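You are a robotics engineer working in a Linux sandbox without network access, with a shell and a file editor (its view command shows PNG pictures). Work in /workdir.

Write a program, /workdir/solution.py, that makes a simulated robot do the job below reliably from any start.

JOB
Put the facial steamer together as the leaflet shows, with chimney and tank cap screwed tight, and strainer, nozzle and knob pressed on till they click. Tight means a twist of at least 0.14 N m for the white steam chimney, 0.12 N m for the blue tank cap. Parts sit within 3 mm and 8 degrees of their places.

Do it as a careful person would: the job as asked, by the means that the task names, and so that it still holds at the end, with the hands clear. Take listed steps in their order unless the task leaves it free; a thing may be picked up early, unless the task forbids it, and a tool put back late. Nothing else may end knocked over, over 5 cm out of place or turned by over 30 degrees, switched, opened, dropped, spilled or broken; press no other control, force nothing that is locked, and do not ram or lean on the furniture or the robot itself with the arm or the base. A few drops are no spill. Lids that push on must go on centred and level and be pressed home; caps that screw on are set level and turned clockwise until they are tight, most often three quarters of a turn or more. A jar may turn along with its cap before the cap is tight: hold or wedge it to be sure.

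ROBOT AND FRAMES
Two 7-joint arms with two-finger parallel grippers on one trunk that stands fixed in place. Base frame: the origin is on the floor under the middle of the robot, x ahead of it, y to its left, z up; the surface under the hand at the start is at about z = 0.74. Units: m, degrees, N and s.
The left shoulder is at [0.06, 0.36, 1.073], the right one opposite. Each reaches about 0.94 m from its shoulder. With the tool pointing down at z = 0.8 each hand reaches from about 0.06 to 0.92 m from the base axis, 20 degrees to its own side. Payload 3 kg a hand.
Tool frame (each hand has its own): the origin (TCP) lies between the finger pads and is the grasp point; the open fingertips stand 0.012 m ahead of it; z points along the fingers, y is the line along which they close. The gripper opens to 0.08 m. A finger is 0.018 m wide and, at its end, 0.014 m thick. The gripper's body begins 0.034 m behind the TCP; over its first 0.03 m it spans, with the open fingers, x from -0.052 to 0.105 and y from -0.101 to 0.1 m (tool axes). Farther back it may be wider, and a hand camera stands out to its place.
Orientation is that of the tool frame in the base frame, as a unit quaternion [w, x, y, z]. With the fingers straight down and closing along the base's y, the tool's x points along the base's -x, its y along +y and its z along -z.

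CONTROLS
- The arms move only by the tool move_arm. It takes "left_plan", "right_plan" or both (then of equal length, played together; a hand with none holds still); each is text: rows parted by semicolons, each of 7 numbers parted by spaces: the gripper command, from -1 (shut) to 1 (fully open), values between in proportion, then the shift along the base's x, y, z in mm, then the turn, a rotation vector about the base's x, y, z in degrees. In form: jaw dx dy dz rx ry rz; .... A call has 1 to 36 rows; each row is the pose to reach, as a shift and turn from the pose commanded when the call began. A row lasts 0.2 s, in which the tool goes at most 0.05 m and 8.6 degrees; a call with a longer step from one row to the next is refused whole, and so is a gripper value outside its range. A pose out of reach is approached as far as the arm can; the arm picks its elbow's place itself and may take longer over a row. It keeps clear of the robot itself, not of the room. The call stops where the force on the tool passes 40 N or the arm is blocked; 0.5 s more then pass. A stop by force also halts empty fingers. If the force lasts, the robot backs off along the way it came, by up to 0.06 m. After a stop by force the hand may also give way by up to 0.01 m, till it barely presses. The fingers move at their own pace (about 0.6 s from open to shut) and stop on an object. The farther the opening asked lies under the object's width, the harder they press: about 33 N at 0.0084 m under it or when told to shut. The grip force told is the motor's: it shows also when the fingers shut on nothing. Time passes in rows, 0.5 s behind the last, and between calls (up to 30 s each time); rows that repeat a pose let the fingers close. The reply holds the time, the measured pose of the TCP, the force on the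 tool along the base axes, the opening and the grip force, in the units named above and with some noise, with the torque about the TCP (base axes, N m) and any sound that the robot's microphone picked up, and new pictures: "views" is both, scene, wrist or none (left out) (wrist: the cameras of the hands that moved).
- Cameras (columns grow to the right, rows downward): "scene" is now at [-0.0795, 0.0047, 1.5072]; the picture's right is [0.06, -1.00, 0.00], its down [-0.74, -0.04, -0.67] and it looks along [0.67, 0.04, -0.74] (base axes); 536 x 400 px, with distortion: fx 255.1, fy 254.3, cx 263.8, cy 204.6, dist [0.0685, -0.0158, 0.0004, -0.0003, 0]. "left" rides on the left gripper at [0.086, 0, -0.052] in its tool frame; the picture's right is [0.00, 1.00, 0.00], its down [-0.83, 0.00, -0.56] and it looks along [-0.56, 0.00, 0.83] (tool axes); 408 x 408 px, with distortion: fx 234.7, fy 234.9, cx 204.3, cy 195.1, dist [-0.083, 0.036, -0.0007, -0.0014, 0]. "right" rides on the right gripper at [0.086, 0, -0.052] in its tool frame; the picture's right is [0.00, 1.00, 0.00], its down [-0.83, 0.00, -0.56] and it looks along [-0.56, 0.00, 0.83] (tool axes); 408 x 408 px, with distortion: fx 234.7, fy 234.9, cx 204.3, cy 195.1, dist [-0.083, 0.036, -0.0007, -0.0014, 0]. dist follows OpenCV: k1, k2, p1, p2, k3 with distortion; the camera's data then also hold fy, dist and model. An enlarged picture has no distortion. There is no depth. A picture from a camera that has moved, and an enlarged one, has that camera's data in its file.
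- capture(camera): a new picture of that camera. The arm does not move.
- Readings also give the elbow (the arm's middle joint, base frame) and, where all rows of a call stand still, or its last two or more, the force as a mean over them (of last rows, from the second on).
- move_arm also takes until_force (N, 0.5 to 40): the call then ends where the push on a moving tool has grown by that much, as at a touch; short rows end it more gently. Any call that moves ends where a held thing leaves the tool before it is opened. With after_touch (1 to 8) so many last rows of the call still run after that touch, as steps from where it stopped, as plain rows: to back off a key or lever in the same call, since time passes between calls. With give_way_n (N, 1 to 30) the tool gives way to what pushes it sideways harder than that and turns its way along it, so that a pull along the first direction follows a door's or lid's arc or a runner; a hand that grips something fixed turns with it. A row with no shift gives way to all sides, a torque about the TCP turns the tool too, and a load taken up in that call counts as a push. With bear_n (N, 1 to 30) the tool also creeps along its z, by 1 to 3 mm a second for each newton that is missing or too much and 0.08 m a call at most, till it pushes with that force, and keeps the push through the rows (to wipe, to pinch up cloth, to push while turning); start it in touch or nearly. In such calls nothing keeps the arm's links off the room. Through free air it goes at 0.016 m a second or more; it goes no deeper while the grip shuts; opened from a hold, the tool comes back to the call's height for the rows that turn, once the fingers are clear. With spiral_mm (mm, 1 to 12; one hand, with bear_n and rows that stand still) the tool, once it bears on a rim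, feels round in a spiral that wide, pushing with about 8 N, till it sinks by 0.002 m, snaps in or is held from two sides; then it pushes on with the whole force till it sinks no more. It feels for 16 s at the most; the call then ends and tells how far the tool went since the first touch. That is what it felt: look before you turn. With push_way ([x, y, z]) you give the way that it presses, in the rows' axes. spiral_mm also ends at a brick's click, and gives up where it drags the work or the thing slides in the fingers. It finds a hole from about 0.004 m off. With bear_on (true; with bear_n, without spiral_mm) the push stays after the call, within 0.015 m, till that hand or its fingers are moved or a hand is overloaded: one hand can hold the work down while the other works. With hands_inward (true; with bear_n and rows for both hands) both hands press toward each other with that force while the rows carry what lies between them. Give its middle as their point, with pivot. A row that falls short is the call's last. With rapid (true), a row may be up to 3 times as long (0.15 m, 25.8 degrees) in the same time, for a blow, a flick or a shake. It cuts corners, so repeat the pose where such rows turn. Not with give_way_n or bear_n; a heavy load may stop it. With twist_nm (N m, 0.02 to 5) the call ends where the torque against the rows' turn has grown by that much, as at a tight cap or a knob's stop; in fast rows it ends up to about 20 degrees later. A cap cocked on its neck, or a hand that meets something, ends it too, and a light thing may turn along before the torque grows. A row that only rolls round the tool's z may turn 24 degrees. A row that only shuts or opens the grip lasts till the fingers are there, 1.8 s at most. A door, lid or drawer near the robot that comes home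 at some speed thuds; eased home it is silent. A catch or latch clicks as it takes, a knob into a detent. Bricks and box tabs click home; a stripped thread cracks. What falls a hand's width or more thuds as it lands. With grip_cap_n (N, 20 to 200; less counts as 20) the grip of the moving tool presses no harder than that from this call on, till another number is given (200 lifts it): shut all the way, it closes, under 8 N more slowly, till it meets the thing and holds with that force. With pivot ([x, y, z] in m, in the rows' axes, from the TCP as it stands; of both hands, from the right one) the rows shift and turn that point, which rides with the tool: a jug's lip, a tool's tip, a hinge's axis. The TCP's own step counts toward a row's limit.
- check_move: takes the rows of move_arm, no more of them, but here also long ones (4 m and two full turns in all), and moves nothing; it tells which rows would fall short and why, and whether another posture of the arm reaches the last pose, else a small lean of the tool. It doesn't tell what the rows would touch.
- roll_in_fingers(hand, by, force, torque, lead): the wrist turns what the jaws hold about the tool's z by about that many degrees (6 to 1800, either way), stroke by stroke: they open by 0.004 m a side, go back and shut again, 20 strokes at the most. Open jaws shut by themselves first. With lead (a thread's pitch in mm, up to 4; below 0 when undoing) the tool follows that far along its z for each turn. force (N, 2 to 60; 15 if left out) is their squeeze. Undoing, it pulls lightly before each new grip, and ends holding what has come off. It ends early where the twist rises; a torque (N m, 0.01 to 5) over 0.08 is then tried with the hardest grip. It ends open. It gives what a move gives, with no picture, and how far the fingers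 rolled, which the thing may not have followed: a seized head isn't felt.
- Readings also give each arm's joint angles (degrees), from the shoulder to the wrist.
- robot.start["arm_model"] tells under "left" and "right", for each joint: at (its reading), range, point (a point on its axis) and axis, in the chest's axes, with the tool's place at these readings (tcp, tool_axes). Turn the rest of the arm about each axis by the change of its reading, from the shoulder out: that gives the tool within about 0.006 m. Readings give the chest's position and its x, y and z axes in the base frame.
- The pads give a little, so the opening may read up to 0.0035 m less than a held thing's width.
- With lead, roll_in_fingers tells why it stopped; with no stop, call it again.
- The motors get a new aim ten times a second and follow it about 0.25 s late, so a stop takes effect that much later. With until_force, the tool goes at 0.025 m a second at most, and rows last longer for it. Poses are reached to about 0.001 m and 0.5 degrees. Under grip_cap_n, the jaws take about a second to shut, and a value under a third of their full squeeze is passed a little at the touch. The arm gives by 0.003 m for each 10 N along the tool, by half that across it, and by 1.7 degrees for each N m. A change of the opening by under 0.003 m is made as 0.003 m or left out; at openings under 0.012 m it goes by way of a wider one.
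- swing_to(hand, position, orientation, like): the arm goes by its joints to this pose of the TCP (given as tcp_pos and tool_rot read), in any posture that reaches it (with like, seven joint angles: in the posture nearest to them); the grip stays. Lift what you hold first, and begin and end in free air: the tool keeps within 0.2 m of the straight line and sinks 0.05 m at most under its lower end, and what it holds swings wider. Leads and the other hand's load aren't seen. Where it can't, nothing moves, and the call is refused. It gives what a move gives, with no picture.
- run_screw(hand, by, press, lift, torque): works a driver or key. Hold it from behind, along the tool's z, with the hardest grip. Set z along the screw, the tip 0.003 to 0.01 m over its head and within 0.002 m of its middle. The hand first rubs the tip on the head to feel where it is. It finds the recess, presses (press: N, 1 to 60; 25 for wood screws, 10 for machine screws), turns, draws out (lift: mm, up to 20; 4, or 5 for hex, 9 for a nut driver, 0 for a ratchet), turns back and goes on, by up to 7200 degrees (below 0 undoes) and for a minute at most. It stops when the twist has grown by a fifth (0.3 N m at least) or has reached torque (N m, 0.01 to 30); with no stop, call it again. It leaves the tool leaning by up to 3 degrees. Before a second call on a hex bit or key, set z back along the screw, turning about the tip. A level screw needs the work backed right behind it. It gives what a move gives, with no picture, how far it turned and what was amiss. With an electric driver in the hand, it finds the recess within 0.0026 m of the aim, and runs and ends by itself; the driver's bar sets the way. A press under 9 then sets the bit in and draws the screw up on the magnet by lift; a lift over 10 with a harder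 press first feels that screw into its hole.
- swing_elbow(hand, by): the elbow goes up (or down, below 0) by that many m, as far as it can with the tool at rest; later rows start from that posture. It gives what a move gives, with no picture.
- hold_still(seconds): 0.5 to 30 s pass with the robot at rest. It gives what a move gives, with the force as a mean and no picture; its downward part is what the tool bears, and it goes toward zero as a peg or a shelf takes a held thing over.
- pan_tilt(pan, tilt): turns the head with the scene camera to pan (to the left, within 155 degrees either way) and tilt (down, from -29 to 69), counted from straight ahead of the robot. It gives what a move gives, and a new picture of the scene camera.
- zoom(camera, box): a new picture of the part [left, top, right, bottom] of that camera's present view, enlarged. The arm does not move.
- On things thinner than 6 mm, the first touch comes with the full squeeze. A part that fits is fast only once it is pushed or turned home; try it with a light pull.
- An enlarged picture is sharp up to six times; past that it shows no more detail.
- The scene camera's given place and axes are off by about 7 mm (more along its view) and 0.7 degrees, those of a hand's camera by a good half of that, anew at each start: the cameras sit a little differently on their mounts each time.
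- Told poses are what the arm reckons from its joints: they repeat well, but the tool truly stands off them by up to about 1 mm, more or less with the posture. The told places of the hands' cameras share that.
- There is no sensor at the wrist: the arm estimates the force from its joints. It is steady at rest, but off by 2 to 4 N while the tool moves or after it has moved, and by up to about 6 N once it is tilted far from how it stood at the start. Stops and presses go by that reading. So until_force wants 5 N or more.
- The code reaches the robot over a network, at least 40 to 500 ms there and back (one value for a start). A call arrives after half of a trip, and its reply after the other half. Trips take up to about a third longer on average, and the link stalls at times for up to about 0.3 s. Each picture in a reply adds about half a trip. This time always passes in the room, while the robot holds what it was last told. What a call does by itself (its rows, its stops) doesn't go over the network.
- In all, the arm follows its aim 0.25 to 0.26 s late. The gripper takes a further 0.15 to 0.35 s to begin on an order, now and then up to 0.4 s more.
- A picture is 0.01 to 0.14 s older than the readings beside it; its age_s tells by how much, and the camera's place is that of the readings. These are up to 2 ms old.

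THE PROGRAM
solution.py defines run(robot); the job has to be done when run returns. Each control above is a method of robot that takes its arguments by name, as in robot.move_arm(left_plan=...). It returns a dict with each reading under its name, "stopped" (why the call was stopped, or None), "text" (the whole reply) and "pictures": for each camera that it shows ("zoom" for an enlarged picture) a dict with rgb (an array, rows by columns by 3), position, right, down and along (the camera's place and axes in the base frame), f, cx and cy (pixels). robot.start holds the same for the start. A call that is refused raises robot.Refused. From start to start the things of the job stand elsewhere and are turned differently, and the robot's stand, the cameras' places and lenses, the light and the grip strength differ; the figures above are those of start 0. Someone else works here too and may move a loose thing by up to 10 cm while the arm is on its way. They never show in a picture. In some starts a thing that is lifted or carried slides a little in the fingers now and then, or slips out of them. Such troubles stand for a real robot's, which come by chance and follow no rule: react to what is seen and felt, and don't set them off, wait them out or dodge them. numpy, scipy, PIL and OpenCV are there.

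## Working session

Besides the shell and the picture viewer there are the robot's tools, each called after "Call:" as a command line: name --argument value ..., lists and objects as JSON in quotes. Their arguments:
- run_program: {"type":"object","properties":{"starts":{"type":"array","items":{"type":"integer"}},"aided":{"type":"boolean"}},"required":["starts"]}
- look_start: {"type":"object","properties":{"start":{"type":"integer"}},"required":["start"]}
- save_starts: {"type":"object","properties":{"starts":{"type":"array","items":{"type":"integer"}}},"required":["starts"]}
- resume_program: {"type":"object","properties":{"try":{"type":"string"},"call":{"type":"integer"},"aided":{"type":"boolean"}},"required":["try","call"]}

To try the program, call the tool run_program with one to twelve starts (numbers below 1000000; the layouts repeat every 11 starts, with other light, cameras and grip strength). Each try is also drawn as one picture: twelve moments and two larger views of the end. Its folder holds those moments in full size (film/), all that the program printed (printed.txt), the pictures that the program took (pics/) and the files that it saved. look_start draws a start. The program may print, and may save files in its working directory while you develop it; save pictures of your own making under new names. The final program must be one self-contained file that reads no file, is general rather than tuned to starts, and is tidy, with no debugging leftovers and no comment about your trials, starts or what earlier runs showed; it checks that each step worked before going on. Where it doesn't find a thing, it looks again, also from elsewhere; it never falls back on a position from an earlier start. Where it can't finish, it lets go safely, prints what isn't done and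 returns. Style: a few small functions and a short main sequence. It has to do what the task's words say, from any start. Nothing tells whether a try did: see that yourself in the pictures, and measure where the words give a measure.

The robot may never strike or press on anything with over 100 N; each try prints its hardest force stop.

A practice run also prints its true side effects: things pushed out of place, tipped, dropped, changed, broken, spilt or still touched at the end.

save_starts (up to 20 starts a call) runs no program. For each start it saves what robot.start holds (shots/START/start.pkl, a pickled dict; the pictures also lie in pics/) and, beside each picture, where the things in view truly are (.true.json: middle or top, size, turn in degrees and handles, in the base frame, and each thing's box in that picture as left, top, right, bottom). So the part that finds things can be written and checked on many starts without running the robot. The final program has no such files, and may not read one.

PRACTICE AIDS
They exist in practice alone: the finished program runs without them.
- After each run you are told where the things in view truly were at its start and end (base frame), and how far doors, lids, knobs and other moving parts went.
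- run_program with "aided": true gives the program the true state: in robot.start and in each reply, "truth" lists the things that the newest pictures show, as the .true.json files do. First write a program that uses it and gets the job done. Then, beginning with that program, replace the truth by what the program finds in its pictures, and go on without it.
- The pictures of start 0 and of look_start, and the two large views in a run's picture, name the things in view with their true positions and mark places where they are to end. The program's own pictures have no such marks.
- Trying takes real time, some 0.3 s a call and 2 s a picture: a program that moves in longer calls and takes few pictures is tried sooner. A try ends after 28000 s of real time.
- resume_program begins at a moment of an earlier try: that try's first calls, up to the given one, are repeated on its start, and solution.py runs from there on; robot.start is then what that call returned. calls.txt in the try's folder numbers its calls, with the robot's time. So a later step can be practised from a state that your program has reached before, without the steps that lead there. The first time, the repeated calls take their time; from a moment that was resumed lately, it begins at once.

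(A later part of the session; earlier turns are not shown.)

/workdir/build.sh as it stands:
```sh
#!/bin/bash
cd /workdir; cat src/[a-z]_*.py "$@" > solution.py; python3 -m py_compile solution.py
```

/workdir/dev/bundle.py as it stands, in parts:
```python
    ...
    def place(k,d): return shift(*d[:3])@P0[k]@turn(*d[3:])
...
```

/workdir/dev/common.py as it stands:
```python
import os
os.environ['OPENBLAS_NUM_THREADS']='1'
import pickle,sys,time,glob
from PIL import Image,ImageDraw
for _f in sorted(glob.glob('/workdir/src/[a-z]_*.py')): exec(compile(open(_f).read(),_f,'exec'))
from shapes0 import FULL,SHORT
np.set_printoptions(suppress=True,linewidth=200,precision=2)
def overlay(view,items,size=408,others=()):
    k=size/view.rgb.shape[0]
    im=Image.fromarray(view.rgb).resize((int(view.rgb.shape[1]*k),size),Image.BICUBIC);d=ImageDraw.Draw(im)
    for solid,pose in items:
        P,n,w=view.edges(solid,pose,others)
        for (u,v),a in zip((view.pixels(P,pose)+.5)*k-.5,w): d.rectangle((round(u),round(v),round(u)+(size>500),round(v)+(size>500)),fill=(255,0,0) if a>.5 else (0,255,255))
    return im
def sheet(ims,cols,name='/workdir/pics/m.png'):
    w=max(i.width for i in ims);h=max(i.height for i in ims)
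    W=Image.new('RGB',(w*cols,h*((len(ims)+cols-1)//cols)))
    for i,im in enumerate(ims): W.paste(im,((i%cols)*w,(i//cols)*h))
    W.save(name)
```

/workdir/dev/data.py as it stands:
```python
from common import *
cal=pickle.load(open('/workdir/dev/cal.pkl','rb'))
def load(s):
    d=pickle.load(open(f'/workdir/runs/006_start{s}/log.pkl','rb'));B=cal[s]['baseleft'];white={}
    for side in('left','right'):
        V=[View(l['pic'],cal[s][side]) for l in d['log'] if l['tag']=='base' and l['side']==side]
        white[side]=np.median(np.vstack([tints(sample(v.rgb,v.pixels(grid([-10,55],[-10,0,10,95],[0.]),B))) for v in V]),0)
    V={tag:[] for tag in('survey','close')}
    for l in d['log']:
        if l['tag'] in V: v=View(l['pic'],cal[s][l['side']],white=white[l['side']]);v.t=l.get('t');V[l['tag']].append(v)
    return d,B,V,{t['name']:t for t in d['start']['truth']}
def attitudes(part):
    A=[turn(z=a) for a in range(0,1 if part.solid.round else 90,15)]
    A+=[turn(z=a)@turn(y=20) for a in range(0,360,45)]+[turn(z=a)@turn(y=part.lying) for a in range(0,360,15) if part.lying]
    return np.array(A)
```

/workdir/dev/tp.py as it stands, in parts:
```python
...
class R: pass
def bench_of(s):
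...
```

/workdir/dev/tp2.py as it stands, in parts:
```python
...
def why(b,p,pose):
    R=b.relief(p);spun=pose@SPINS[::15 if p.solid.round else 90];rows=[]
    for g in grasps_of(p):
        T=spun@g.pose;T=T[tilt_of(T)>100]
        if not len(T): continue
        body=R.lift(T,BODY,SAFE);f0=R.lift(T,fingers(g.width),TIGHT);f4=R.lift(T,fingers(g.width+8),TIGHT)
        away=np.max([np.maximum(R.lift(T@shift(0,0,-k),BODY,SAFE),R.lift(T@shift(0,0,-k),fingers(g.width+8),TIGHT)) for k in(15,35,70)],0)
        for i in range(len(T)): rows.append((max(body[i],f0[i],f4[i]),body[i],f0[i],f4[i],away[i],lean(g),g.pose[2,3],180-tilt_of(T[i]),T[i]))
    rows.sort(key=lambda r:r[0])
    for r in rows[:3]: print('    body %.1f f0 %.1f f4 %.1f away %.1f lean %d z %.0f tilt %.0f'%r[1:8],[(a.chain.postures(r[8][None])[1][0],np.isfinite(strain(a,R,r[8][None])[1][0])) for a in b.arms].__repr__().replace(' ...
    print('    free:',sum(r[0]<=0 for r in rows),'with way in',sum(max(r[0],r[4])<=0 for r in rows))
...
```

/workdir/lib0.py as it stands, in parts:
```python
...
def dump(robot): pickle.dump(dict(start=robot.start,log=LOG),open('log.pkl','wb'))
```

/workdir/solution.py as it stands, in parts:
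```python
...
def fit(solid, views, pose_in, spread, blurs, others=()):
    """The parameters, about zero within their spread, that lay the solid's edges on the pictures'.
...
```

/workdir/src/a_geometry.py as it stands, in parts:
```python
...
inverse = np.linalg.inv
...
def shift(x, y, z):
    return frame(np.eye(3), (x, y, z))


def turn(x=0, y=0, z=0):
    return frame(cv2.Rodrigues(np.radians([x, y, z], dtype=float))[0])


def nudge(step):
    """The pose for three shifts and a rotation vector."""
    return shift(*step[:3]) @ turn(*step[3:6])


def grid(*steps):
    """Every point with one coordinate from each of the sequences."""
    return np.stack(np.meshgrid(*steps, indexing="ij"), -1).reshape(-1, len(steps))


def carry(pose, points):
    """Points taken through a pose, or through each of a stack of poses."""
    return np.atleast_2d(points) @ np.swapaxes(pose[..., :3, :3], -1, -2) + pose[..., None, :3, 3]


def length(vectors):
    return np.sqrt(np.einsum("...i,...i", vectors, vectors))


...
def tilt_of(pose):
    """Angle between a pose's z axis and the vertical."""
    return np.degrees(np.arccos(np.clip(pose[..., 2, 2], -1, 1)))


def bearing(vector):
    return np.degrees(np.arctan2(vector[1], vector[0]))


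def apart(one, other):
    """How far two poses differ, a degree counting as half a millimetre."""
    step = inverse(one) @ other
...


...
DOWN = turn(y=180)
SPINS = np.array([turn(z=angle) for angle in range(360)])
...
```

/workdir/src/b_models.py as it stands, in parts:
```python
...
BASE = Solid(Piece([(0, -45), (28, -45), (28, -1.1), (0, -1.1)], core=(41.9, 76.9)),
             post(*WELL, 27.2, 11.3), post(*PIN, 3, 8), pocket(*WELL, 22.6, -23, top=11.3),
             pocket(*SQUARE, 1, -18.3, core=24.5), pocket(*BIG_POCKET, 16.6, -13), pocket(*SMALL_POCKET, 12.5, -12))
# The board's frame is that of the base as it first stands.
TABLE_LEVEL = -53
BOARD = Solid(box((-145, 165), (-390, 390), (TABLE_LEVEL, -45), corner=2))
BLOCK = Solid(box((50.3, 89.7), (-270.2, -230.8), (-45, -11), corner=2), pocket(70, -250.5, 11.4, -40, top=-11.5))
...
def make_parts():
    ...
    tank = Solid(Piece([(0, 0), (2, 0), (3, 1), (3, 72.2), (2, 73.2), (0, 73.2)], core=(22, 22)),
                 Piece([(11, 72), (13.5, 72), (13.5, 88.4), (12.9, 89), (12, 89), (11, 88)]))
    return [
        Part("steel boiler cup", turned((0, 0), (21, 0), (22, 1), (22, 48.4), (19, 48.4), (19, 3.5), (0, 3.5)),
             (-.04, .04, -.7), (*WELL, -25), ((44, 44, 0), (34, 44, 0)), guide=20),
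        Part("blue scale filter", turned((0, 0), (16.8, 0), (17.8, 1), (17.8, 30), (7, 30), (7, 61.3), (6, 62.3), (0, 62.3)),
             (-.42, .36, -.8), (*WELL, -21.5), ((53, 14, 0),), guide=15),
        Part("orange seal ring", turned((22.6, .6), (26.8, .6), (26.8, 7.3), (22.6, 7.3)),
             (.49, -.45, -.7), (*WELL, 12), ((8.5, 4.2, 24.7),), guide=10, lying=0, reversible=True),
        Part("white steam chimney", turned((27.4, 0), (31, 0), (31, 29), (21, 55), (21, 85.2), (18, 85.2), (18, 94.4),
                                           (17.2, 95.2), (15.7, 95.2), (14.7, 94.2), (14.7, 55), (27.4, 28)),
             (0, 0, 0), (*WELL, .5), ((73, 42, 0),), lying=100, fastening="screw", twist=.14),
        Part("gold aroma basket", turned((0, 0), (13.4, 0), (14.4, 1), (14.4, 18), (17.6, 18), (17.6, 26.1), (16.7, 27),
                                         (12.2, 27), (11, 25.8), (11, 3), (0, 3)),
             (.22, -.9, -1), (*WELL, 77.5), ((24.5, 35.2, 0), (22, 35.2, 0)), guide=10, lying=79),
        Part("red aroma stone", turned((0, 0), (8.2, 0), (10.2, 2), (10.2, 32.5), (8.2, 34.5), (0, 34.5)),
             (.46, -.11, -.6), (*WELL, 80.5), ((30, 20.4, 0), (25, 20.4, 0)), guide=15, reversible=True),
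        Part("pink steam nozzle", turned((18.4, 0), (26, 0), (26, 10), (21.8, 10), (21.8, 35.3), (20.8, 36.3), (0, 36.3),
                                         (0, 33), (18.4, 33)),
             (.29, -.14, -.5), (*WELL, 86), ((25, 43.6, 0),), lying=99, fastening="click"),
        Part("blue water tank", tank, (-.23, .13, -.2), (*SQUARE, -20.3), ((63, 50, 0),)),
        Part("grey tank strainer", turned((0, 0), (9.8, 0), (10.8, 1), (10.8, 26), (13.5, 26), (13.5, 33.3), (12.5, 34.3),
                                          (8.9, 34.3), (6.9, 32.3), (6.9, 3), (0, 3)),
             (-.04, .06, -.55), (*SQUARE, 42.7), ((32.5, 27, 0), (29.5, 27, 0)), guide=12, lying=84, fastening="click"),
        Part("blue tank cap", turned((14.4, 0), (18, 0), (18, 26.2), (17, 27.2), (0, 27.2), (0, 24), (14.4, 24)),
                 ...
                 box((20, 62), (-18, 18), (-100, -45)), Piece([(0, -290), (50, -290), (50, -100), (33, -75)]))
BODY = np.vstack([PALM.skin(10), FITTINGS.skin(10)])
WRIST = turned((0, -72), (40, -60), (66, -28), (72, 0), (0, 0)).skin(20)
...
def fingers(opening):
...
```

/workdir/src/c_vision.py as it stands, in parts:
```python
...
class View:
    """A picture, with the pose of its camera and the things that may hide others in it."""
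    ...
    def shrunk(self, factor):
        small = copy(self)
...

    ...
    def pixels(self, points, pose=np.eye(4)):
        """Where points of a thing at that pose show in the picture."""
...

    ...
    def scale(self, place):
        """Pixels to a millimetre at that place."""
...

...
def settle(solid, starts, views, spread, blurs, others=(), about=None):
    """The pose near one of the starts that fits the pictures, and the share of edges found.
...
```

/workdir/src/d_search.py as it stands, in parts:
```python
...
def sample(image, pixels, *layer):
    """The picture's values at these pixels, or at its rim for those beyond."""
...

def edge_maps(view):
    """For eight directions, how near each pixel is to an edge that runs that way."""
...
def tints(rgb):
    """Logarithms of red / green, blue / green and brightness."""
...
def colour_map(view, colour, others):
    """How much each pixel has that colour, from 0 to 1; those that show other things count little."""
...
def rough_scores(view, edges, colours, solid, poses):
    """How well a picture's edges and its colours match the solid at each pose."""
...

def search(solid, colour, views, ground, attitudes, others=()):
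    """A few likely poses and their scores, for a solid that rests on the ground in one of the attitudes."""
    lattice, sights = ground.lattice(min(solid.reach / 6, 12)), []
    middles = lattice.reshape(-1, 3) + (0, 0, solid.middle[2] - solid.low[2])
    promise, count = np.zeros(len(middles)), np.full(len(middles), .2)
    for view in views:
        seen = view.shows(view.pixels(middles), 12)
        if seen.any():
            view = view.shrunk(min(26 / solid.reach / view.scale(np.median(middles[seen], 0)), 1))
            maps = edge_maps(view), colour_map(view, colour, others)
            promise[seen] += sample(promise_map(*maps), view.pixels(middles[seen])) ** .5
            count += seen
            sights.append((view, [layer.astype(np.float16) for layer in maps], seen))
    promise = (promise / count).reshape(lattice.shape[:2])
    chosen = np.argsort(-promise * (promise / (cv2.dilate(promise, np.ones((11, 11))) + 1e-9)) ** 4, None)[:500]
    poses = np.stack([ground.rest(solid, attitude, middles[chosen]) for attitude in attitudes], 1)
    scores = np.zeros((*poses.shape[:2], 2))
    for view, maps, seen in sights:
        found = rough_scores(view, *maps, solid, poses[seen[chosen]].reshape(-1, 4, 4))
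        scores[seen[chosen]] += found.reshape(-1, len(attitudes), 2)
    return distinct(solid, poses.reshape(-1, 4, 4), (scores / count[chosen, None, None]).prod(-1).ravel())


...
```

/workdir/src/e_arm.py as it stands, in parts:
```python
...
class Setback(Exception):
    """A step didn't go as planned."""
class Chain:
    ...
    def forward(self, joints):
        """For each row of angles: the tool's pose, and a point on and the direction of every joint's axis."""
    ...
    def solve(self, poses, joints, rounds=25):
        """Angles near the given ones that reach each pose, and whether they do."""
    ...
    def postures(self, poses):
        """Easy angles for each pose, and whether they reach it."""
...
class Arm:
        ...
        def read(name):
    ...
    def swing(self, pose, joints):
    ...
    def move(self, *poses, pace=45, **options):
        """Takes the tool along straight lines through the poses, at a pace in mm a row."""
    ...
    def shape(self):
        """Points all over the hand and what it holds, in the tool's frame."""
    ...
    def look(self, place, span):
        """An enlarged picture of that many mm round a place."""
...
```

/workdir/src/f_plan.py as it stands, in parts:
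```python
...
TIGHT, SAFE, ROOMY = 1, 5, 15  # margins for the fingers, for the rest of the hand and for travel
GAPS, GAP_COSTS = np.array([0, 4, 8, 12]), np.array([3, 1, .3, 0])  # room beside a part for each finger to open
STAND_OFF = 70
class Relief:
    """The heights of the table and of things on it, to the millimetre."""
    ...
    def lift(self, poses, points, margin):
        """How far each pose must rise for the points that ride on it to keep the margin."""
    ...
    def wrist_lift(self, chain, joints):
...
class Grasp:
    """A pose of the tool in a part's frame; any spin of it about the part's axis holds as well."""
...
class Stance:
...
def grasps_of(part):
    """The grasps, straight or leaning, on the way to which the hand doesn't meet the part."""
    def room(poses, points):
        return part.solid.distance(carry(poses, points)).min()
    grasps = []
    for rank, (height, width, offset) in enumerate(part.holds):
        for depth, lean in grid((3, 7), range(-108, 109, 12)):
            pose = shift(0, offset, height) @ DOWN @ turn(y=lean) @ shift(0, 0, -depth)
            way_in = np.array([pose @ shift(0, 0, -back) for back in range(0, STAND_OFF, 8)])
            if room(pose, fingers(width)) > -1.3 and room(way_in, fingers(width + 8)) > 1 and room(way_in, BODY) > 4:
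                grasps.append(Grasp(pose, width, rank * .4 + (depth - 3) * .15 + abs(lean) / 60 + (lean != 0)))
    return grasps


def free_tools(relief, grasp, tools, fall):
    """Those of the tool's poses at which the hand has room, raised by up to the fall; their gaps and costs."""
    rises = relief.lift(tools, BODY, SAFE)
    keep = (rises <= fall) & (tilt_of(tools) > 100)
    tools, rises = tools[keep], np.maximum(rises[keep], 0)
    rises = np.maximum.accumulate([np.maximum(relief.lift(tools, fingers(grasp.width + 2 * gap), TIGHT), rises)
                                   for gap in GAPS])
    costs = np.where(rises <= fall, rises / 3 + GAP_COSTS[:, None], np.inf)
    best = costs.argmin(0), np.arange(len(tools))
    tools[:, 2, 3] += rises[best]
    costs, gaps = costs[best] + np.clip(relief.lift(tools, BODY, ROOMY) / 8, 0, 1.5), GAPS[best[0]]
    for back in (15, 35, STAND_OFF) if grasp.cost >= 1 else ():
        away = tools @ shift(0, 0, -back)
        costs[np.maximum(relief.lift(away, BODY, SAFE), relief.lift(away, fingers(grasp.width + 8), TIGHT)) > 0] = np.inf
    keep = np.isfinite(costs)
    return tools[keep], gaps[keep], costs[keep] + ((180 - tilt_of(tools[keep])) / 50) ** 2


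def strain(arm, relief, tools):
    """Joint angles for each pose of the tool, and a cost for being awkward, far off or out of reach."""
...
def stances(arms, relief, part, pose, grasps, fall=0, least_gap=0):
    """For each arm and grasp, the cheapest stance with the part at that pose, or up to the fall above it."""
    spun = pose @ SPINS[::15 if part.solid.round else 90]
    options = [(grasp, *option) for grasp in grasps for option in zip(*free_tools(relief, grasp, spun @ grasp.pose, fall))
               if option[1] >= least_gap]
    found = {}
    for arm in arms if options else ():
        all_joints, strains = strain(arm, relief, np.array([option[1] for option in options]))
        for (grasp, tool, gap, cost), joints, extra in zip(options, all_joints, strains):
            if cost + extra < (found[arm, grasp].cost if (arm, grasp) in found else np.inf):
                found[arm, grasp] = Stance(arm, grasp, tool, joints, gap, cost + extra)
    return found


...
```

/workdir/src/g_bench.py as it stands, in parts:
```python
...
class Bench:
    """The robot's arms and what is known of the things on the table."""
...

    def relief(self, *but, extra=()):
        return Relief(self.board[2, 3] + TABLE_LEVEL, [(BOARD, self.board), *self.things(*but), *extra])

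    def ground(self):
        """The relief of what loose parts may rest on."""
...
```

```bash
cd /workdir && python3 - <<'E'
s=open('src/f_plan.py').read()
s=s.replace("np.array([0, 4, 8, 12]), np.array([3, 1, .3, 0])  # room beside a part for each finger to open","np.array([-2, 4, 8, 12]), np.array([3, 1, .3, 0])  # room for a finger to open; at the first it may brush")
old=s[s.index('    grasps = []\n'):s.index('def free_tools')]
new='''
    def fits(grasp):
        way_in = np.array([grasp.pose @ shift(0, 0, -back) for back in range(0, STAND_OFF, 8)])
        return (grasp.width < 68 and room(grasp.pose, fingers(grasp.width)) > -2.3
                and room(way_in, fingers(grasp.width + 8)) > 1 and room(way_in, BODY) > 4)
    across = [Grasp(shift(0, offset, height) @ DOWN @ turn(y=lean) @ shift(0, 0, -depth), width,
                    rank * .4 + (depth - 3) * .15 + abs(lean) / 60 + (lean != 0))
              for rank, (height, width, offset) in enumerate(part.holds)
              for depth, lean in grid((3, 7), range(-108, 109, 12))]
    end_to_end = [Grasp(shift(*part.solid.middle) @ turn(x=side) @ shift(0, 0, -depth), part.solid.high[2], 3)
                  for side, depth in grid((-90, 90), (0, 6))]
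    return [grasp for grasp in across + end_to_end if fits(grasp)]


'''
s=s.replace(old,new)
s=s.replace('''    spun = pose @ SPINS[::15 if part.solid.round else 90]
''','''    level = turn(z=bearing(pose[2 if tilt_of(pose) > 3 else 0]))
    spun = pose @ level @ SPINS[::15] if part.solid.round else pose @ SPINS[::90]
''')
open('src/f_plan.py','w').write(s)
s=open('src/b_models.py').read()
s=s.replace("((8.5, 4.2, 24.7),)","((8.5, 5, 24.4),)").replace("((73, 42, 0),), lying=100","((73, 42, 0), (14, 62, 0)), lying=100")
open('src/b_models.py','w').write(s)
E
cd dev; sed -i 's/spun=pose@SPINS\[::15 if p.solid.round else 90\]/spun=pose@turn(z=bearing(pose[2 if tilt_of(pose)>3 else 0]))@SPINS[::15] if p.solid.round else pose@SPINS[::90]/' tp2.py; cat > t.py <<'E'
from tp import *
for s in range(11):
    st=pickle.load(open(f'../runs/006_start{s}/log.pkl','rb'));b=cal[s]['baseleft'][:3,3]
    T=[t for t in st['start']['truth'] if 'leaflet' in t['name']]
    print(s,[(np.array(t['centre'])*1000-b,t['size'],t['yaw']) for t in T])
b=bench_of(5);a=b.arms[0];p=b.parts[5]
for t in (0,12,24,36,48):
    P=shift(929,446,775)@turn(y=-t)@DOWN
    j,ok=a.chain.postures(P[None]);F,pts,_=a.chain.forward(j);print(t,j[0],ok,F[0,:3,3],pts[0,5],length(pts[0,5]-pts[0,0]))
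E
python3 t.py;python3 tp2.py 0:ring 1:ring:seat 1:chimney 1:stone 3:chimney
```

```text
0 []
1 []
2 []
3 []
4 []
5 []
6 []
7 []
8 []
9 []
10 []
0 [-5.64 83.42 -0.14 38.    0.16 81.06 -5.66] [False] [752.69 428.98 672.33] [750.59 428.82 897.26] 715.9852129750801
12 [-6.07 90.09  0.99 38.    0.26 61.99 -6.26] [False] [776.16 427.27 598.64] [725.61 426.38 817.83] 715.9849394663729
24 [-6.34 86.22  1.26 38.    2.05 41.85 -7.75] [False] [876.19 438.23 684.01] [741.03 430.03 863.62] 715.984873140151
36 [ -6.86  77.57   2.49  49.97   5.99  16.78 -12.28] [ True] [929. 446. 775.] [737.76 427.31 891.95] 704.820093160118
48 [-10.25  78.89   9.49  54.96   4.36  -1.02 -16.87] [ True] [929. 446. 775.] [718.81 420.49 850.95] 697.916105816891
0:ring [518.88  29.39 747.89] lowest 748.2 board 747.5
    body -12.3 f0 -2.8 f4 -2.8 away -17.8 lean 0 z 16 tilt 1 [(True_, True_), (True_, True_)]
    body -12.3 f0 -2.7 f4 -2.7 away -17.7 lean 0 z 16 tilt 1 [(True_, True_), (True_, True_)]
    body -12.3 f0 -2.6 f4 -2.6 away -17.6 lean 0 z 16 tilt 1 [(True_, True_), (True_, True_)]
    free: 23 with way in 23
1:ring:seat [483.93 350.58 746.48] lowest 740.6 board 748.0
    body -15.7 f0 25.3 f4 26.3 away 11.3 lean 0 z 16 tilt 0 [(True_, True_), (True_, True_)]
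    body -15.7 f0 25.3 f4 26.3 away 11.3 lean 0 z 16 tilt 0 [(True_, True_), (True_, True_)]
    body -15.7 f0 25.3 f4 26.3 away 11.3 lean 0 z 16 tilt 0 [(True_, True_), (True_, True_)]
    free: 0 with way in 0
1:chimney [741.93 209.75 784.63] lowest 748.5 board 748.0
    body -6.7 f0 -13.3 f4 -12.3 away -19.4 lean -72 z 16 tilt 32 [(True_, True_), (False_, False_)]
    body -1.0 f0 -14.6 f4 -13.6 away -14.7 lean -84 z 15 tilt 22 [(True_, True_), (False_, False_)]
    body 1.4 f0 -6.4 f4 -5.4 away -5.7 lean -84 z 74 tilt 22 [(True_, True_), (False_, False_)]
    free: 2 with way in 2
1:stone [453.37 158.82 750.41] lowest 740.1 board 748.0
    body -1.3 f0 4.8 f4 4.8 away -10.2 lean -180 z 17 tilt 0 [(True_, True_), (True_, True_)]
    body -7.5 f0 4.1 f4 5.1 away -8.7 lean -108 z 23 tilt 23 [(True_, True_), (True_, True_)]
    body -7.5 f0 4.1 f4 5.1 away -8.7 lean 108 z 23 tilt 23 [(True_, True_), (True_, True_)]
    free: 0 with way in 0
3:chimney [822.86 263.28 774.97] lowest 739.4 board 748.0
    body 14.7 f0 3.7 f4 6.5 away 3.9 lean 108 z 12 tilt 44 [(True_, True_), (False_, False_)]
    body 15.5 f0 4.1 f4 6.9 away 4.9 lean 96 z 13 tilt 45 [(False_, False_), (False_, False_)]
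    body 18.4 f0 7.0 f4 9.8 away 7.7 lean 96 z 14 tilt 45 [(False_, False_), (False_, False_)]
    free: 0 with way in 0
```

```bash
cd /workdir/dev && cat > t.py <<'E'
from data import *
import json
ims=[]
for s in range(11):
    b=cal[s]['baseleft'][:3,3]
    for f in glob.glob(f'../shots/{s}/pics/*scene.true.json'):
        J=json.load(open(f));J=J if isinstance(J,list) else J.get('things',J)
        if s==0: print([t['name'] for t in J])
        for t in J:
            if t['name'] not in FULL.values() and 'board' not in t['name']: print(s,t['name'],np.array(t['centre'])*1000-b,t['size'],t['yaw'])
for s,c in((3,(860,230,760)),(5,(900,420,760)),(9,(800,80,760))):
    d,B,V,T=load(s)
    for v in sorted(V['close'],key=lambda v:length(np.array(v.t['centre'])*1000-c))[:2]: ims.append(Image.fromarray(v.rgb).rotate(180).resize((300,300)))
sheet(ims,6)
E
python3 t.py; grep -ho "[a-z ]*leaflet[^;]*" ../runs/006_start3/*.txt | head -3
```

```text
['steel boiler cup', 'blue scale filter', 'orange seal ring', 'gold aroma basket', 'red aroma stone', 'flared face hood', 'blue water tank', 'yellow measuring cup', 'rose oil vial', 'white steam chimney', 'pink steam nozzle', 'grey tank strainer', 'blue tank cap', 'black steam knob', 'steamer base', 'steamer board']
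0 steamer base [  0.3   -0.39 -16.46] [0.209, 0.14, 0.057] -90.0
1 steamer base [ -0.33  -0.86 -16.97] [0.209, 0.14, 0.057] -90.0
2 steamer base [ -0.24  -0.28 -17.22] [0.209, 0.14, 0.057] -90.0
3 steamer base [ -0.62  -0.67 -16.97] [0.209, 0.14, 0.057] -90.0
4 steamer base [  0.03  -0.21 -16.7 ] [0.209, 0.14, 0.057] -90.0
5 steamer base [  0.36   0.41 -17.08] [0.209, 0.14, 0.057] -90.0
6 steamer base [  0.56  -0.2  -17.1 ] [0.209, 0.14, 0.057] -90.0
7 steamer base [ -0.12   0.61 -17.41] [0.209, 0.14, 0.057] -90.0
8 steamer base [  0.65  -0.03 -16.54] [0.209, 0.14, 0.057] -90.0
9 steamer base [ -0.15  -0.32 -17.32] [0.209, 0.14, 0.057] -90.0
10 steamer base [ -0.57  -1.06 -17.1 ] [0.209, 0.14, 0.057] -90.0
```

View /workdir/pics/m.png

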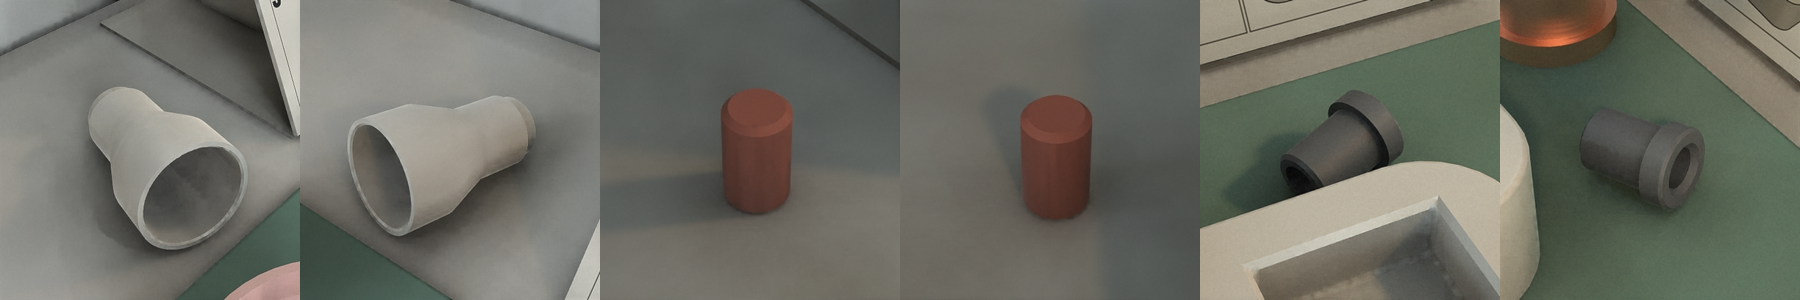

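```bash
cd /workdir && cat > src/h_travel.py <<'E'


# ---------------------------------------------------------------- moving about

def travel(bench, arm, goal, near=None):
    """Takes the tool to a pose by an even turn of every joint, lifted clear of everything on the way."""
    for other in bench.arms:
        if other is not arm and apart(other.pose, other.home) > 30 and goal is not arm.home:
            travel(bench, other, other.home)
    joints = (arm.chain.postures(goal[None]) if near is None else arm.chain.solve(goal[None], near[None]))[0][0]
    line = np.linspace(arm.joints, joints, 2 * int(max(apart(arm.pose, goal) / 42, abs(joints - arm.joints).max() / 8)) + 3)
    poses, relief = arm.chain.forward(line)[0], bench.relief(arm.load)
    poses[0], poses[-1] = arm.pose, goal
    lifts = np.maximum(relief.lift(poses, arm.shape(), ROOMY), relief.wrist_lift(arm.chain, line))
    needed = maximum_filter1d(poses[:, 2, 3] + lifts, 5)
    poses[:, 2, 3] = np.maximum(poses[:, 2, 3], np.minimum(np.maximum.accumulate(needed), np.maximum.accumulate(needed[::-1])[::-1]))
    if not arm.move(*poses[::2], goal):
        raise Setback(f"the {arm.side} arm was stopped on its way")
    if apart(arm.pose, goal) > 5:
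        high = poses[:, 2, 3].max() + 80
        arm.move(shift(0, 0, high - arm.pose[2, 3]) @ arm.pose)
        arm.swing(shift(0, 0, high - goal[2, 3]) @ goal, joints)
        if not arm.move(goal) or apart(arm.pose, goal) > 5:
            raise Setback(f"the {arm.side} arm doesn't get there")


def observe(bench, place, distance, heading=0, tilt=0, arms=None):
    """A picture of a place from about that far, heading and tilt, taken by the arm that gets there best."""
    relief, tries = bench.relief(), grid((0, -30, 30, -60, 60), (0, 15, 30))
    tools = np.array([turn(z=heading + aside) @ turn(y=-tilt - steeper) @ DOWN for aside, steeper in tries])
    options = []
    for arm in arms or bench.arms:
        tools[:, :3, 3] = place - tools[:, :3, :3] @ (arm.mount[:3, 3] + distance * CLEAR_SIGHT)
        tools[:, 2, 3] += np.maximum(relief.lift(tools, arm.shape(), ROOMY), 0)
        joints, costs = strain(arm, relief, tools)
        costs += abs(tries).sum(1) / 30 + abs(place[1] - arm.home[1, 3]) / 200
        options.append((costs.min(), arm, tools[costs.argmin()].copy(), joints[costs.argmin()]))
    cost, arm, tool, joints = min(options, key=lambda option: option[0])
    if np.isinf(cost):
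        return []
    travel(bench, arm, tool, joints)
    return [arm.look(place, 1.2 * distance)]
E
cat > src/i_find.py <<'E'


# ---------------------------------------------------------------- finding things

def find_base(bench):
    """Looks for the base with the head's camera, turning the head if need be."""
    table = Relief(TABLE_HEIGHT, [])
    for pan in (0, 25, -25):
        bench.robot.pan_tilt(pan=pan, tilt=47)
        view = View(bench.robot.zoom(camera="scene", box=[108, 80, 428, 320])["pictures"]["zoom"])
        view.white = np.percentile(tints(view.rgb).reshape(-1, 3), (50, 50, 85), 0).diagonal()
        fits = [settle(BASE, [pose], [view], (15, 15, 10, .5, .5, 5), (10, 7, 5, 3, 2))
                for pose, _ in search(BASE, (0, 0, 0), [view], table, SPINS[::10])]
        pose, share = max(fits, key=lambda found: found[1])
        if share > LIKELY:
            return shift(*pose[:2, 3], TABLE_HEIGHT - TABLE_LEVEL) @ turn(z=bearing(pose[:, 0]))
    raise Setback("the steamer's base is not in sight")


def calibrate(bench, arm):
    """Finds how the hand's camera sits on its mount, and where the base is, from pictures all round it."""
    side, views = np.sign(arm.home[1, 3]), []
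    for heading, tilt, distance in (0, 0, 270), (0, 26, 300), (60 * side, 10, 290), (-70 * side, 28, 290), (-140 * side, 0, 240):
        views += observe(bench, bench.base[:3, 3], distance, heading, tilt, [arm])
    start = settle(BASE, [bench.base], views[:1], (25, 25, 3, .1, .1, 4), (14, 10, 7, 5, 3, 2))[0]

    def base_in(values, view):
        return view.told @ inverse(view.told @ nudge(values[4:])) @ start @ shift(*values[:3]) @ turn(z=values[3])
    values, share = fit(BASE, views, base_in, (5, 5, 5, 2, 5, 5, 5, .5, .5, .5), (6, 4, 3, 2, 1.5, 1, .7, .5, .5))
    if share < LIKELY:
        raise Setback("the steamer's base is not where the head saw it")
    bench.base = bench.board = start @ shift(*values[:3]) @ turn(z=values[3])
    top = grid((-10, 55), (-10, 0, 10, 95), [0])
    arm.white = np.median([tints(sample(view.rgb, view.pixels(top, bench.base))) for view in views], (0, 1))
    arm.mount_error = nudge(values[4:])


def survey(bench, heading=0):
    """Pictures of the board and the table round it."""
    places = [(x * way, y, TABLE_LEVEL) for y, way in zip(range(-440, 441, 220), (1, -1, 1, -1, 1)) for x in (-190, 0, 190)]
    return sum((observe(bench, place, 380, heading) for place in carry(bench.board, places)), [])
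E
python3 - <<'E'
s=open('/workdir/src/b_models.py').read()
s=s.replace("TABLE_LEVEL = -53\n","TABLE_HEIGHT, TABLE_LEVEL = 740, -53\n")
s=s.replace("BODY = np","CLEAR_SIGHT = turn(y=-22)[:3, 2]  # the camera's line of sight that passes ahead of the fingers\nBODY = np")
s=s.replace("((30, 20.4, 0), (25, 20.4, 0))","((30, 20.4, 0), (25, 20.4, 0), (15, 20.4, 0))")
open('/workdir/src/b_models.py','w').write(s)
s=open('/workdir/src/g_bench.py').read()
s=s.replace('''    def relief(self, *but, extra=()):
''','''    def relief(self, *but, extra=()):
        if self.board is None:
            return Relief(TABLE_HEIGHT + 280, [])
''')
open('/workdir/src/g_bench.py','w').write(s)
E
cat > dev/exp3.py <<'E'

import sys,pickle,time
def run(robot):
    sys.stdout=open('out.txt','w');np.set_printoptions(suppress=True,precision=2)
    bench=Bench(robot);out={}
    zoom=robot.zoom;pics=[]
    class Spy:
        def __getattr__(s,n):
            if n!='zoom': return getattr(robot,n)
            def f(**k): r=zoom(**k);pics.append(r['pictures']['zoom']);return r
            return f
    bench.robot=Spy()
    for arm in bench.arms: travel(bench,arm,arm.home)
    bench.base=bench.board=find_base(bench);print('scene base',bench.base[:3,3],bearing(bench.base[:,0]),len(pics),time.process_time(),flush=True)
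    out['scene']=pics
    for arm in bench.arms:
        calibrate(bench,arm);print(arm.side,bench.base[:3,3],bearing(bench.base[:,0]),arm.mount_error[:3,3],arm.white,time.process_time(),flush=True)
    V=survey(bench);print(len(V),time.process_time(),flush=True)
    def plain(v): return {k:x for k,x in v.__dict__.items() if k!='screens'}|{'screens':[p for _,p in v.screens]}
    out.update(base=bench.base,survey=[plain(v) for v in V],mount={a.side:a.mount_error for a in bench.arms})
    pickle.dump(out,open('log.pkl','wb'))
    for arm in bench.arms: travel(bench,arm,arm.home)
E
./build.sh dev/exp3.py; cd dev; cat > t.py <<'E'
from tp import *
for s in range(11):
    d=pickle.load(open(f'../runs/006_start{s}/log.pkl','rb'))
    pic=[l['pic'] for l in d['log'] if l['tag']=='scene'][0]
    class Rb:
        def pan_tilt(s,**k): pass
        def zoom(s,**k): return {'pictures':{'zoom':pic}}
    b=R();b.robot=Rb();t0=time.time()
    try: P=find_base(b);print(s,P[:3,3]-cal[s]['baseleft'][:3,3],bearing(P[:,0]),time.time()-t0)
    except Setback as e: print(s,e)
E
python3 t.py
```

```text
0 [-6.05 -0.83  0.54] 0.08622693548083002 3.204895257949829
1 [362.11 -77.38   0.03] 178.49678746538763 1.3309993743896484
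2 [-9.9   9.68 -0.22] -0.06941196687814204 1.4144783020019531
3 [  6.24 -20.65   0.03] -179.89877002287133 0.837407112121582
4 the steamer's base is not in sight
5 [362.17 -99.03  -0.08] 178.8921635226043 1.3788514137268066
6 [ 380.89 -130.64   -0.1 ] -179.06631935456497 1.3423137664794922
7 [ 382.49 -110.96   -0.41] 178.359291466515 0.7325966358184814
8 [ 397.48 -111.87    0.46] -177.86649544296887 1.304457664489746
9 [364.12 -75.54  -0.32] -179.92593253031325 1.3650686740875244
10 [ 2.41  4.6  -0.1 ] 0.5205777111146167 1.362236499786377
```

```bash
cd /workdir/dev; cat > t.py <<'E'
from tp import *
ims=[]
for s in (1,3,4,5,6,8):
    d=pickle.load(open(f'../runs/006_start{s}/log.pkl','rb'));B=cal[s]['baseleft']
    view=View([l['pic'] for l in d['log'] if l['tag']=='scene'][0])
    view.white = np.percentile(tints(view.rgb).reshape(-1, 3), (50, 50, 85), 0).diagonal()
    P,sh=settle(BASE,[B],[view],(15, 15, 10, .5, .5, 5), (10, 7, 5, 3, 2))
    v=view.shrunk(min(26/BASE.reach/view.scale(B[:3,3]),1))
    print(s,view.white,np.median(tints(sample(view.rgb,view.pixels(grid((-10, 55), (-10, 0, 10, 95), [0]),P))),0),'true',round(sh,2),rough_scores(v,edge_maps(v),colour_map(v,(0,0,0),[]),BASE,P[None]))
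    for pose,sc in search(BASE,(0,0,0),[view],Relief(740,[]),SPINS[::10]):
        Q,sh=settle(BASE,[pose],[view],(15, 15, 10, .5, .5, 5), (10, 7, 5, 3, 2));print('    ',Q[:3,3]-B[:3,3],round(bearing(Q[:,0])),round(sc,2),round(sh,2))
    ims.append(overlay(view,[(BASE,P)],396))
sheet(ims,3)
E
python3 t.py
```

```text
1 [ 0.01 -0.01  5.37] [0.   0.02 5.16] true 0.81 [[0.58 0.69]]
     [362.11 -77.38   8.94] 178 0.2 0.43
     [389.86 152.12 -14.77] 90 0.19 0.35
     [ 310.01 -766.26  -15.75] 8 0.19 0.3
     [27.79 -3.74  4.02] 179 0.18 0.42
3 [-0.14  0.03  5.29] [-0.14  0.04  5.2 ] true 0.86 [[0.65 0.82]]
     [  6.24 -20.65  -2.25] -180 0.26 0.61
     [282.23 111.88   6.03] 96 0.21 0.35
     [346.48  31.83   9.35] -66 0.19 0.25
     [ 397.43 -162.04  -14.65] 70 0.19 0.42
4 [ 0.05 -0.05  5.31] [ 0.05 -0.06  4.89] true 0.79 [[0.67 0.63]]
     [  2.8  -14.52  16.34] 171 0.18 0.38
     [ 307.64 -148.96    6.36] -89 0.16 0.34
     [316.62 110.77 -11.33] -98 0.15 0.29
     [379.15  66.13   0.63] 8 0.14 0.41
5 [ 0.02 -0.08  5.26] [-0.08 -0.12  4.79] true 0.34 [[0.38 0.67]]
     [267.18  80.47  -7.96] -77 0.2 0.37
     [369.97 127.49 -20.21] 90 0.2 0.33
     [362.17 -99.03   2.39] 179 0.19 0.48
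     [264.14 -30.11   7.25] -84 0.17 0.33
6 [-0.01 -0.06  5.3 ] [-0.03 -0.03  5.18] true 0.77 [[0.67 0.72]]
     [317.99 -12.54 -12.49] 87 0.2 0.39
     [398.74  90.29  -4.77] 83 0.2 0.35
     [ 380.89 -130.64    4.85] -179 0.2 0.44
     [305.31  89.54  -7.38] 91 0.17 0.41
8 [ 0.08 -0.09  5.14] [ 0.07 -0.08  4.94] true 0.8 [[0.63 0.65]]
     [407.69 118.93 -11.84] 95 0.21 0.33
     [ 397.48 -111.87    0.32] -178 0.19 0.45
     [289.46  72.23  -4.36] -80 0.18 0.37
     [394.42   5.11  -6.51] 84 0.16 0.38
```

View /workdir/pics/m.png

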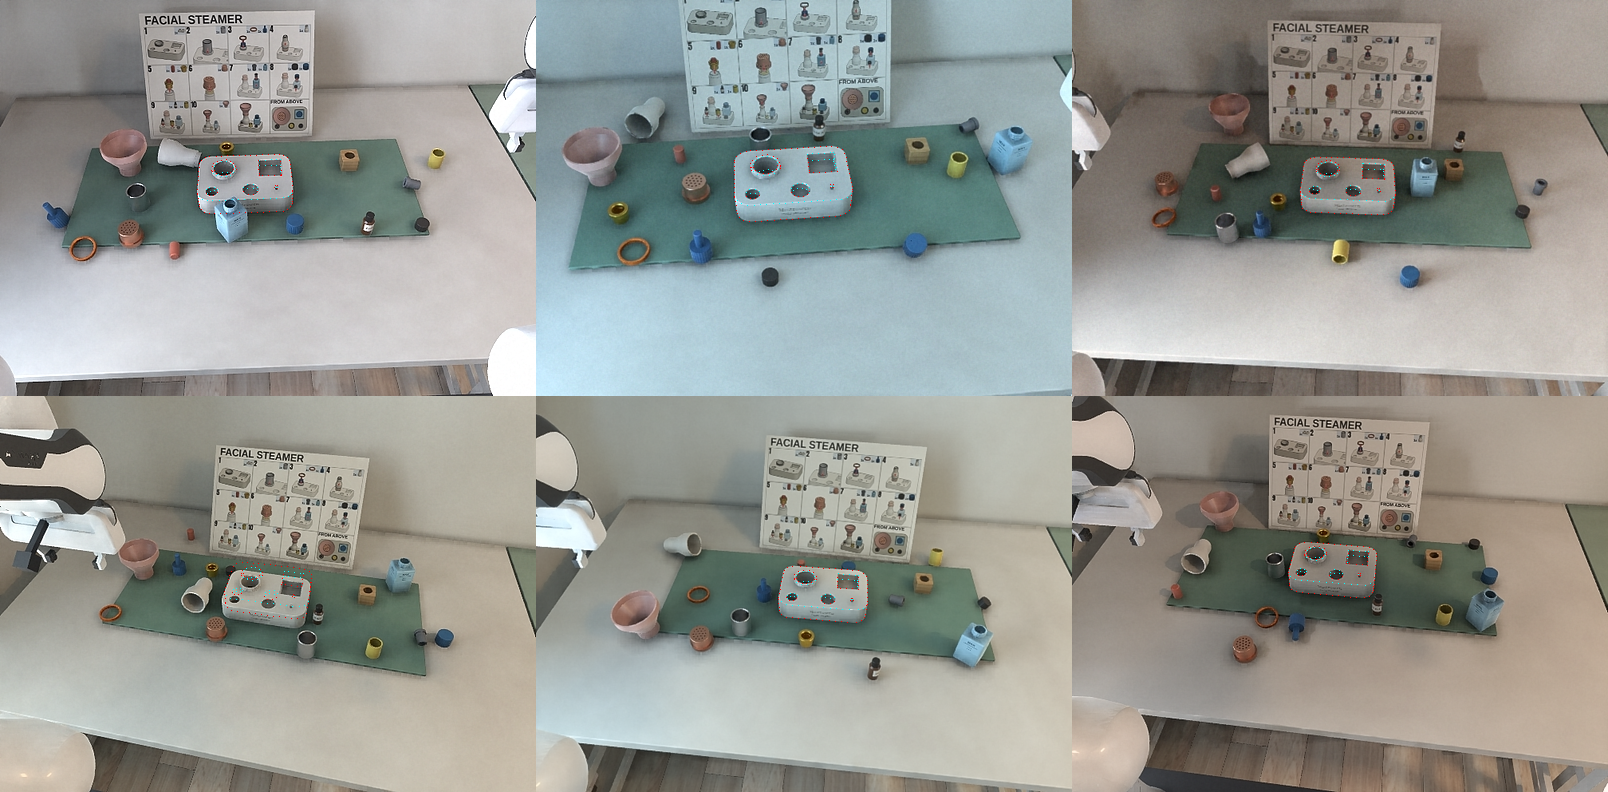

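```bash
cd /workdir && sed -i 's/def search(solid, colour, views, ground, attitudes, others=()):/def search(solid, colour, views, ground, attitudes, others=(), breadth=500):/; s/\*\* 4, None)\[:500\]/** 4, None)[:breadth]/' src/d_search.py && sed -i 's/table, SPINS\[::10\])\]/table, SPINS[range(-60, 61, 8)], breadth=4000)]/' src/i_find.py && cd dev && cat > t.py <<'E'
from tp import *
for s in range(11):
    d=pickle.load(open(f'../runs/006_start{s}/log.pkl','rb'))
    pic=[l['pic'] for l in d['log'] if l['tag']=='scene'][0]
    class Rb:
        def pan_tilt(s,**k): pass
        def zoom(s,**k): return {'pictures':{'zoom':pic}}
    b=R();b.robot=Rb();t0=time.time()
    try: P=find_base(b);print(s,P[:3,3]-cal[s]['baseleft'][:3,3],round(bearing(P[:,0]),1),round(time.time()-t0,1))
    except Setback as e: print(s,e)
E
python3 t.py; cd ..; ./build.sh dev/exp3.py
```

```text
0 [-6.16 -0.85  0.54] 0.1 4.7
1 [ 1.92 -0.83  0.03] 0.6 3.3
2 [-9.87  9.67 -0.22] -0.1 2.6
3 [  5.85 -20.73   0.03] -0.2 3.0
4 [-7.32 -7.06  0.3 ] -0.1 1.6
5 [-11.35  -1.22  -0.08] 0.0 3.1
6 [ 2.83  5.68 -0.1 ] -0.5 2.9
7 [10.54  6.95 -0.41] 0.2 3.0
8 [ 9.28 -7.25  0.46] -0.1 2.9
9 [-2.28 -0.73 -0.32] 0.4 2.9
10 [ 2.56  4.61 -0.1 ] 0.5 2.6
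```

Call:
run_program --starts '[14]'

```text
start 14: the program ran to its end; ended at 150 s after 58 calls; force stops 0; side effects: none; picture: runs/011_start14/film.png
truly, at the start (base frame, m): steel boiler cup middle [0.749, 0.014, 0.772], turned -4.0 degrees; blue scale filter middle [0.499, 0.124, 0.779], turned 96.0 degrees; orange seal ring middle [0.515, 0.241, 0.752], turned -13.0 degrees; gold aroma basket middle [0.595, 0.274, 0.761], turned -113.0 degrees; red aroma stone middle [0.74, 0.175, 0.765], turned -159.0 degrees; flared face hood middle [0.707, 0.324, 0.789], turned -145.0 degrees; blue water tank middle [0.678, -0.463, 0.784], turned -162.0 degrees; yellow measuring cup middle [0.658, -0.357, 0.768], turned -139.0 degrees; rose oil vial middle [0.781, -0.105, 0.776], turned -100.0 degrees; white steam chimney middle [0.867, 0.249, 0.767], turned 33.0 degrees; pink steam nozzle middle [0.644, 0.14, 0.766], turned 139.0 degrees; grey tank strainer middle [0.777, -0.414, 0.761], turned 56.0 degrees; blue tank cap middle [0.482, -0.238, 0.759], turned -59.0 degrees; black steam knob middle [0.445, 0.011, 0.748], turned -59.0 degrees; steamer base middle [0.637, -0.04, 0.776], turned -90.0 degrees; steamer board middle [0.647, -0.04, 0.761], turned -90.0 degrees
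truly, at the end (base frame, m): steel boiler cup middle [0.749, 0.014, 0.772], turned -4.0 degrees; blue scale filter middle [0.499, 0.124, 0.779], turned 96.0 degrees; orange seal ring middle [0.515, 0.241, 0.752], turned -13.0 degrees; gold aroma basket middle [0.595, 0.274, 0.761], turned -113.0 degrees; red aroma stone middle [0.74, 0.175, 0.765], turned -159.0 degrees; flared face hood middle [0.707, 0.324, 0.789], turned -145.0 degrees; blue water tank middle [0.678, -0.463, 0.784], turned -162.0 degrees; yellow measuring cup middle [0.658, -0.357, 0.768], turned -139.0 degrees; rose oil vial middle [0.781, -0.105, 0.776], turned -100.0 degrees; white steam chimney middle [0.867, 0.249, 0.767], turned 33.0 degrees; pink steam nozzle middle [0.644, 0.14, 0.766], turned 139.0 degrees; grey tank strainer middle [0.777, -0.414, 0.761], turned 56.0 degrees; blue tank cap middle [0.482, -0.238, 0.759], turned -59.0 degrees; black steam knob middle [0.445, 0.011, 0.748], turned -59.0 degrees
```

```bash
cd /workdir; cat runs/011_start14/out.txt; cut -c1-110 runs/011_start14/calls.txt | head -24; cd dev; cat > data2.py <<'E'
from common import *
poses=pickle.load(open('/workdir/dev/poses.pkl','rb'))
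def load(s):
    d=pickle.load(open(sorted(glob.glob(f'/workdir/runs/01[12]_start{s+11}/log.pkl'))[-1],'rb'));V=[]
    for x in d['survey']:
        v=View.__new__(View);v.__dict__.update(x);v.screens=[(FINGER,p) for p in x['screens']];V.append(v)
    class R: start=pickle.load(open(f'/workdir/shots/{s}/start.pkl','rb'))
    b=Bench(R);b.base=b.board=d['base']
    return b,V,d
E
cat > t.py <<'E'
from data2 import *
b,V,d=load(3)
sheet([Image.fromarray(v.rgb).rotate(180).resize((306,306)) for v in V],5)
E
python3 t.py
```

```text
scene base [652.06 -38.86 793.  ] -1.255515267542597 1 3.449676582
left [636.4  -40.29 792.73] -0.11470460320935989 [ 0.68  1.73 -1.68] [ 0.01 -0.06  5.25] 5.733994413
right [636.95 -40.07 791.97] -0.5876049692671013 [ 0.14  1.26 -0.5 ] [ 0.03 -0.07  5.24] 8.274159198
15 12.901289985
1 3.5 s move_arm
2 6.9 s move_arm
3 8.5 s pan_tilt
4 9.2 s zoom
5 18.4 s move_arm
6 18.9 s zoom
7 21.9 s move_arm
8 22.4 s zoom
9 25.8 s move_arm
10 26.3 s zoom
11 32.4 s move_arm
12 32.8 s zoom
13 37.7 s move_arm
14 38.2 s zoom
15 47.2 s move_arm
16 52.9 s move_arm
17 53.3 s zoom
18 56.5 s move_arm
19 56.9 s zoom
20 60.3 s move_arm
21 60.9 s zoom
22 67.2 s move_arm
23 67.6 s zoom
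24 71.3 s move_arm
```

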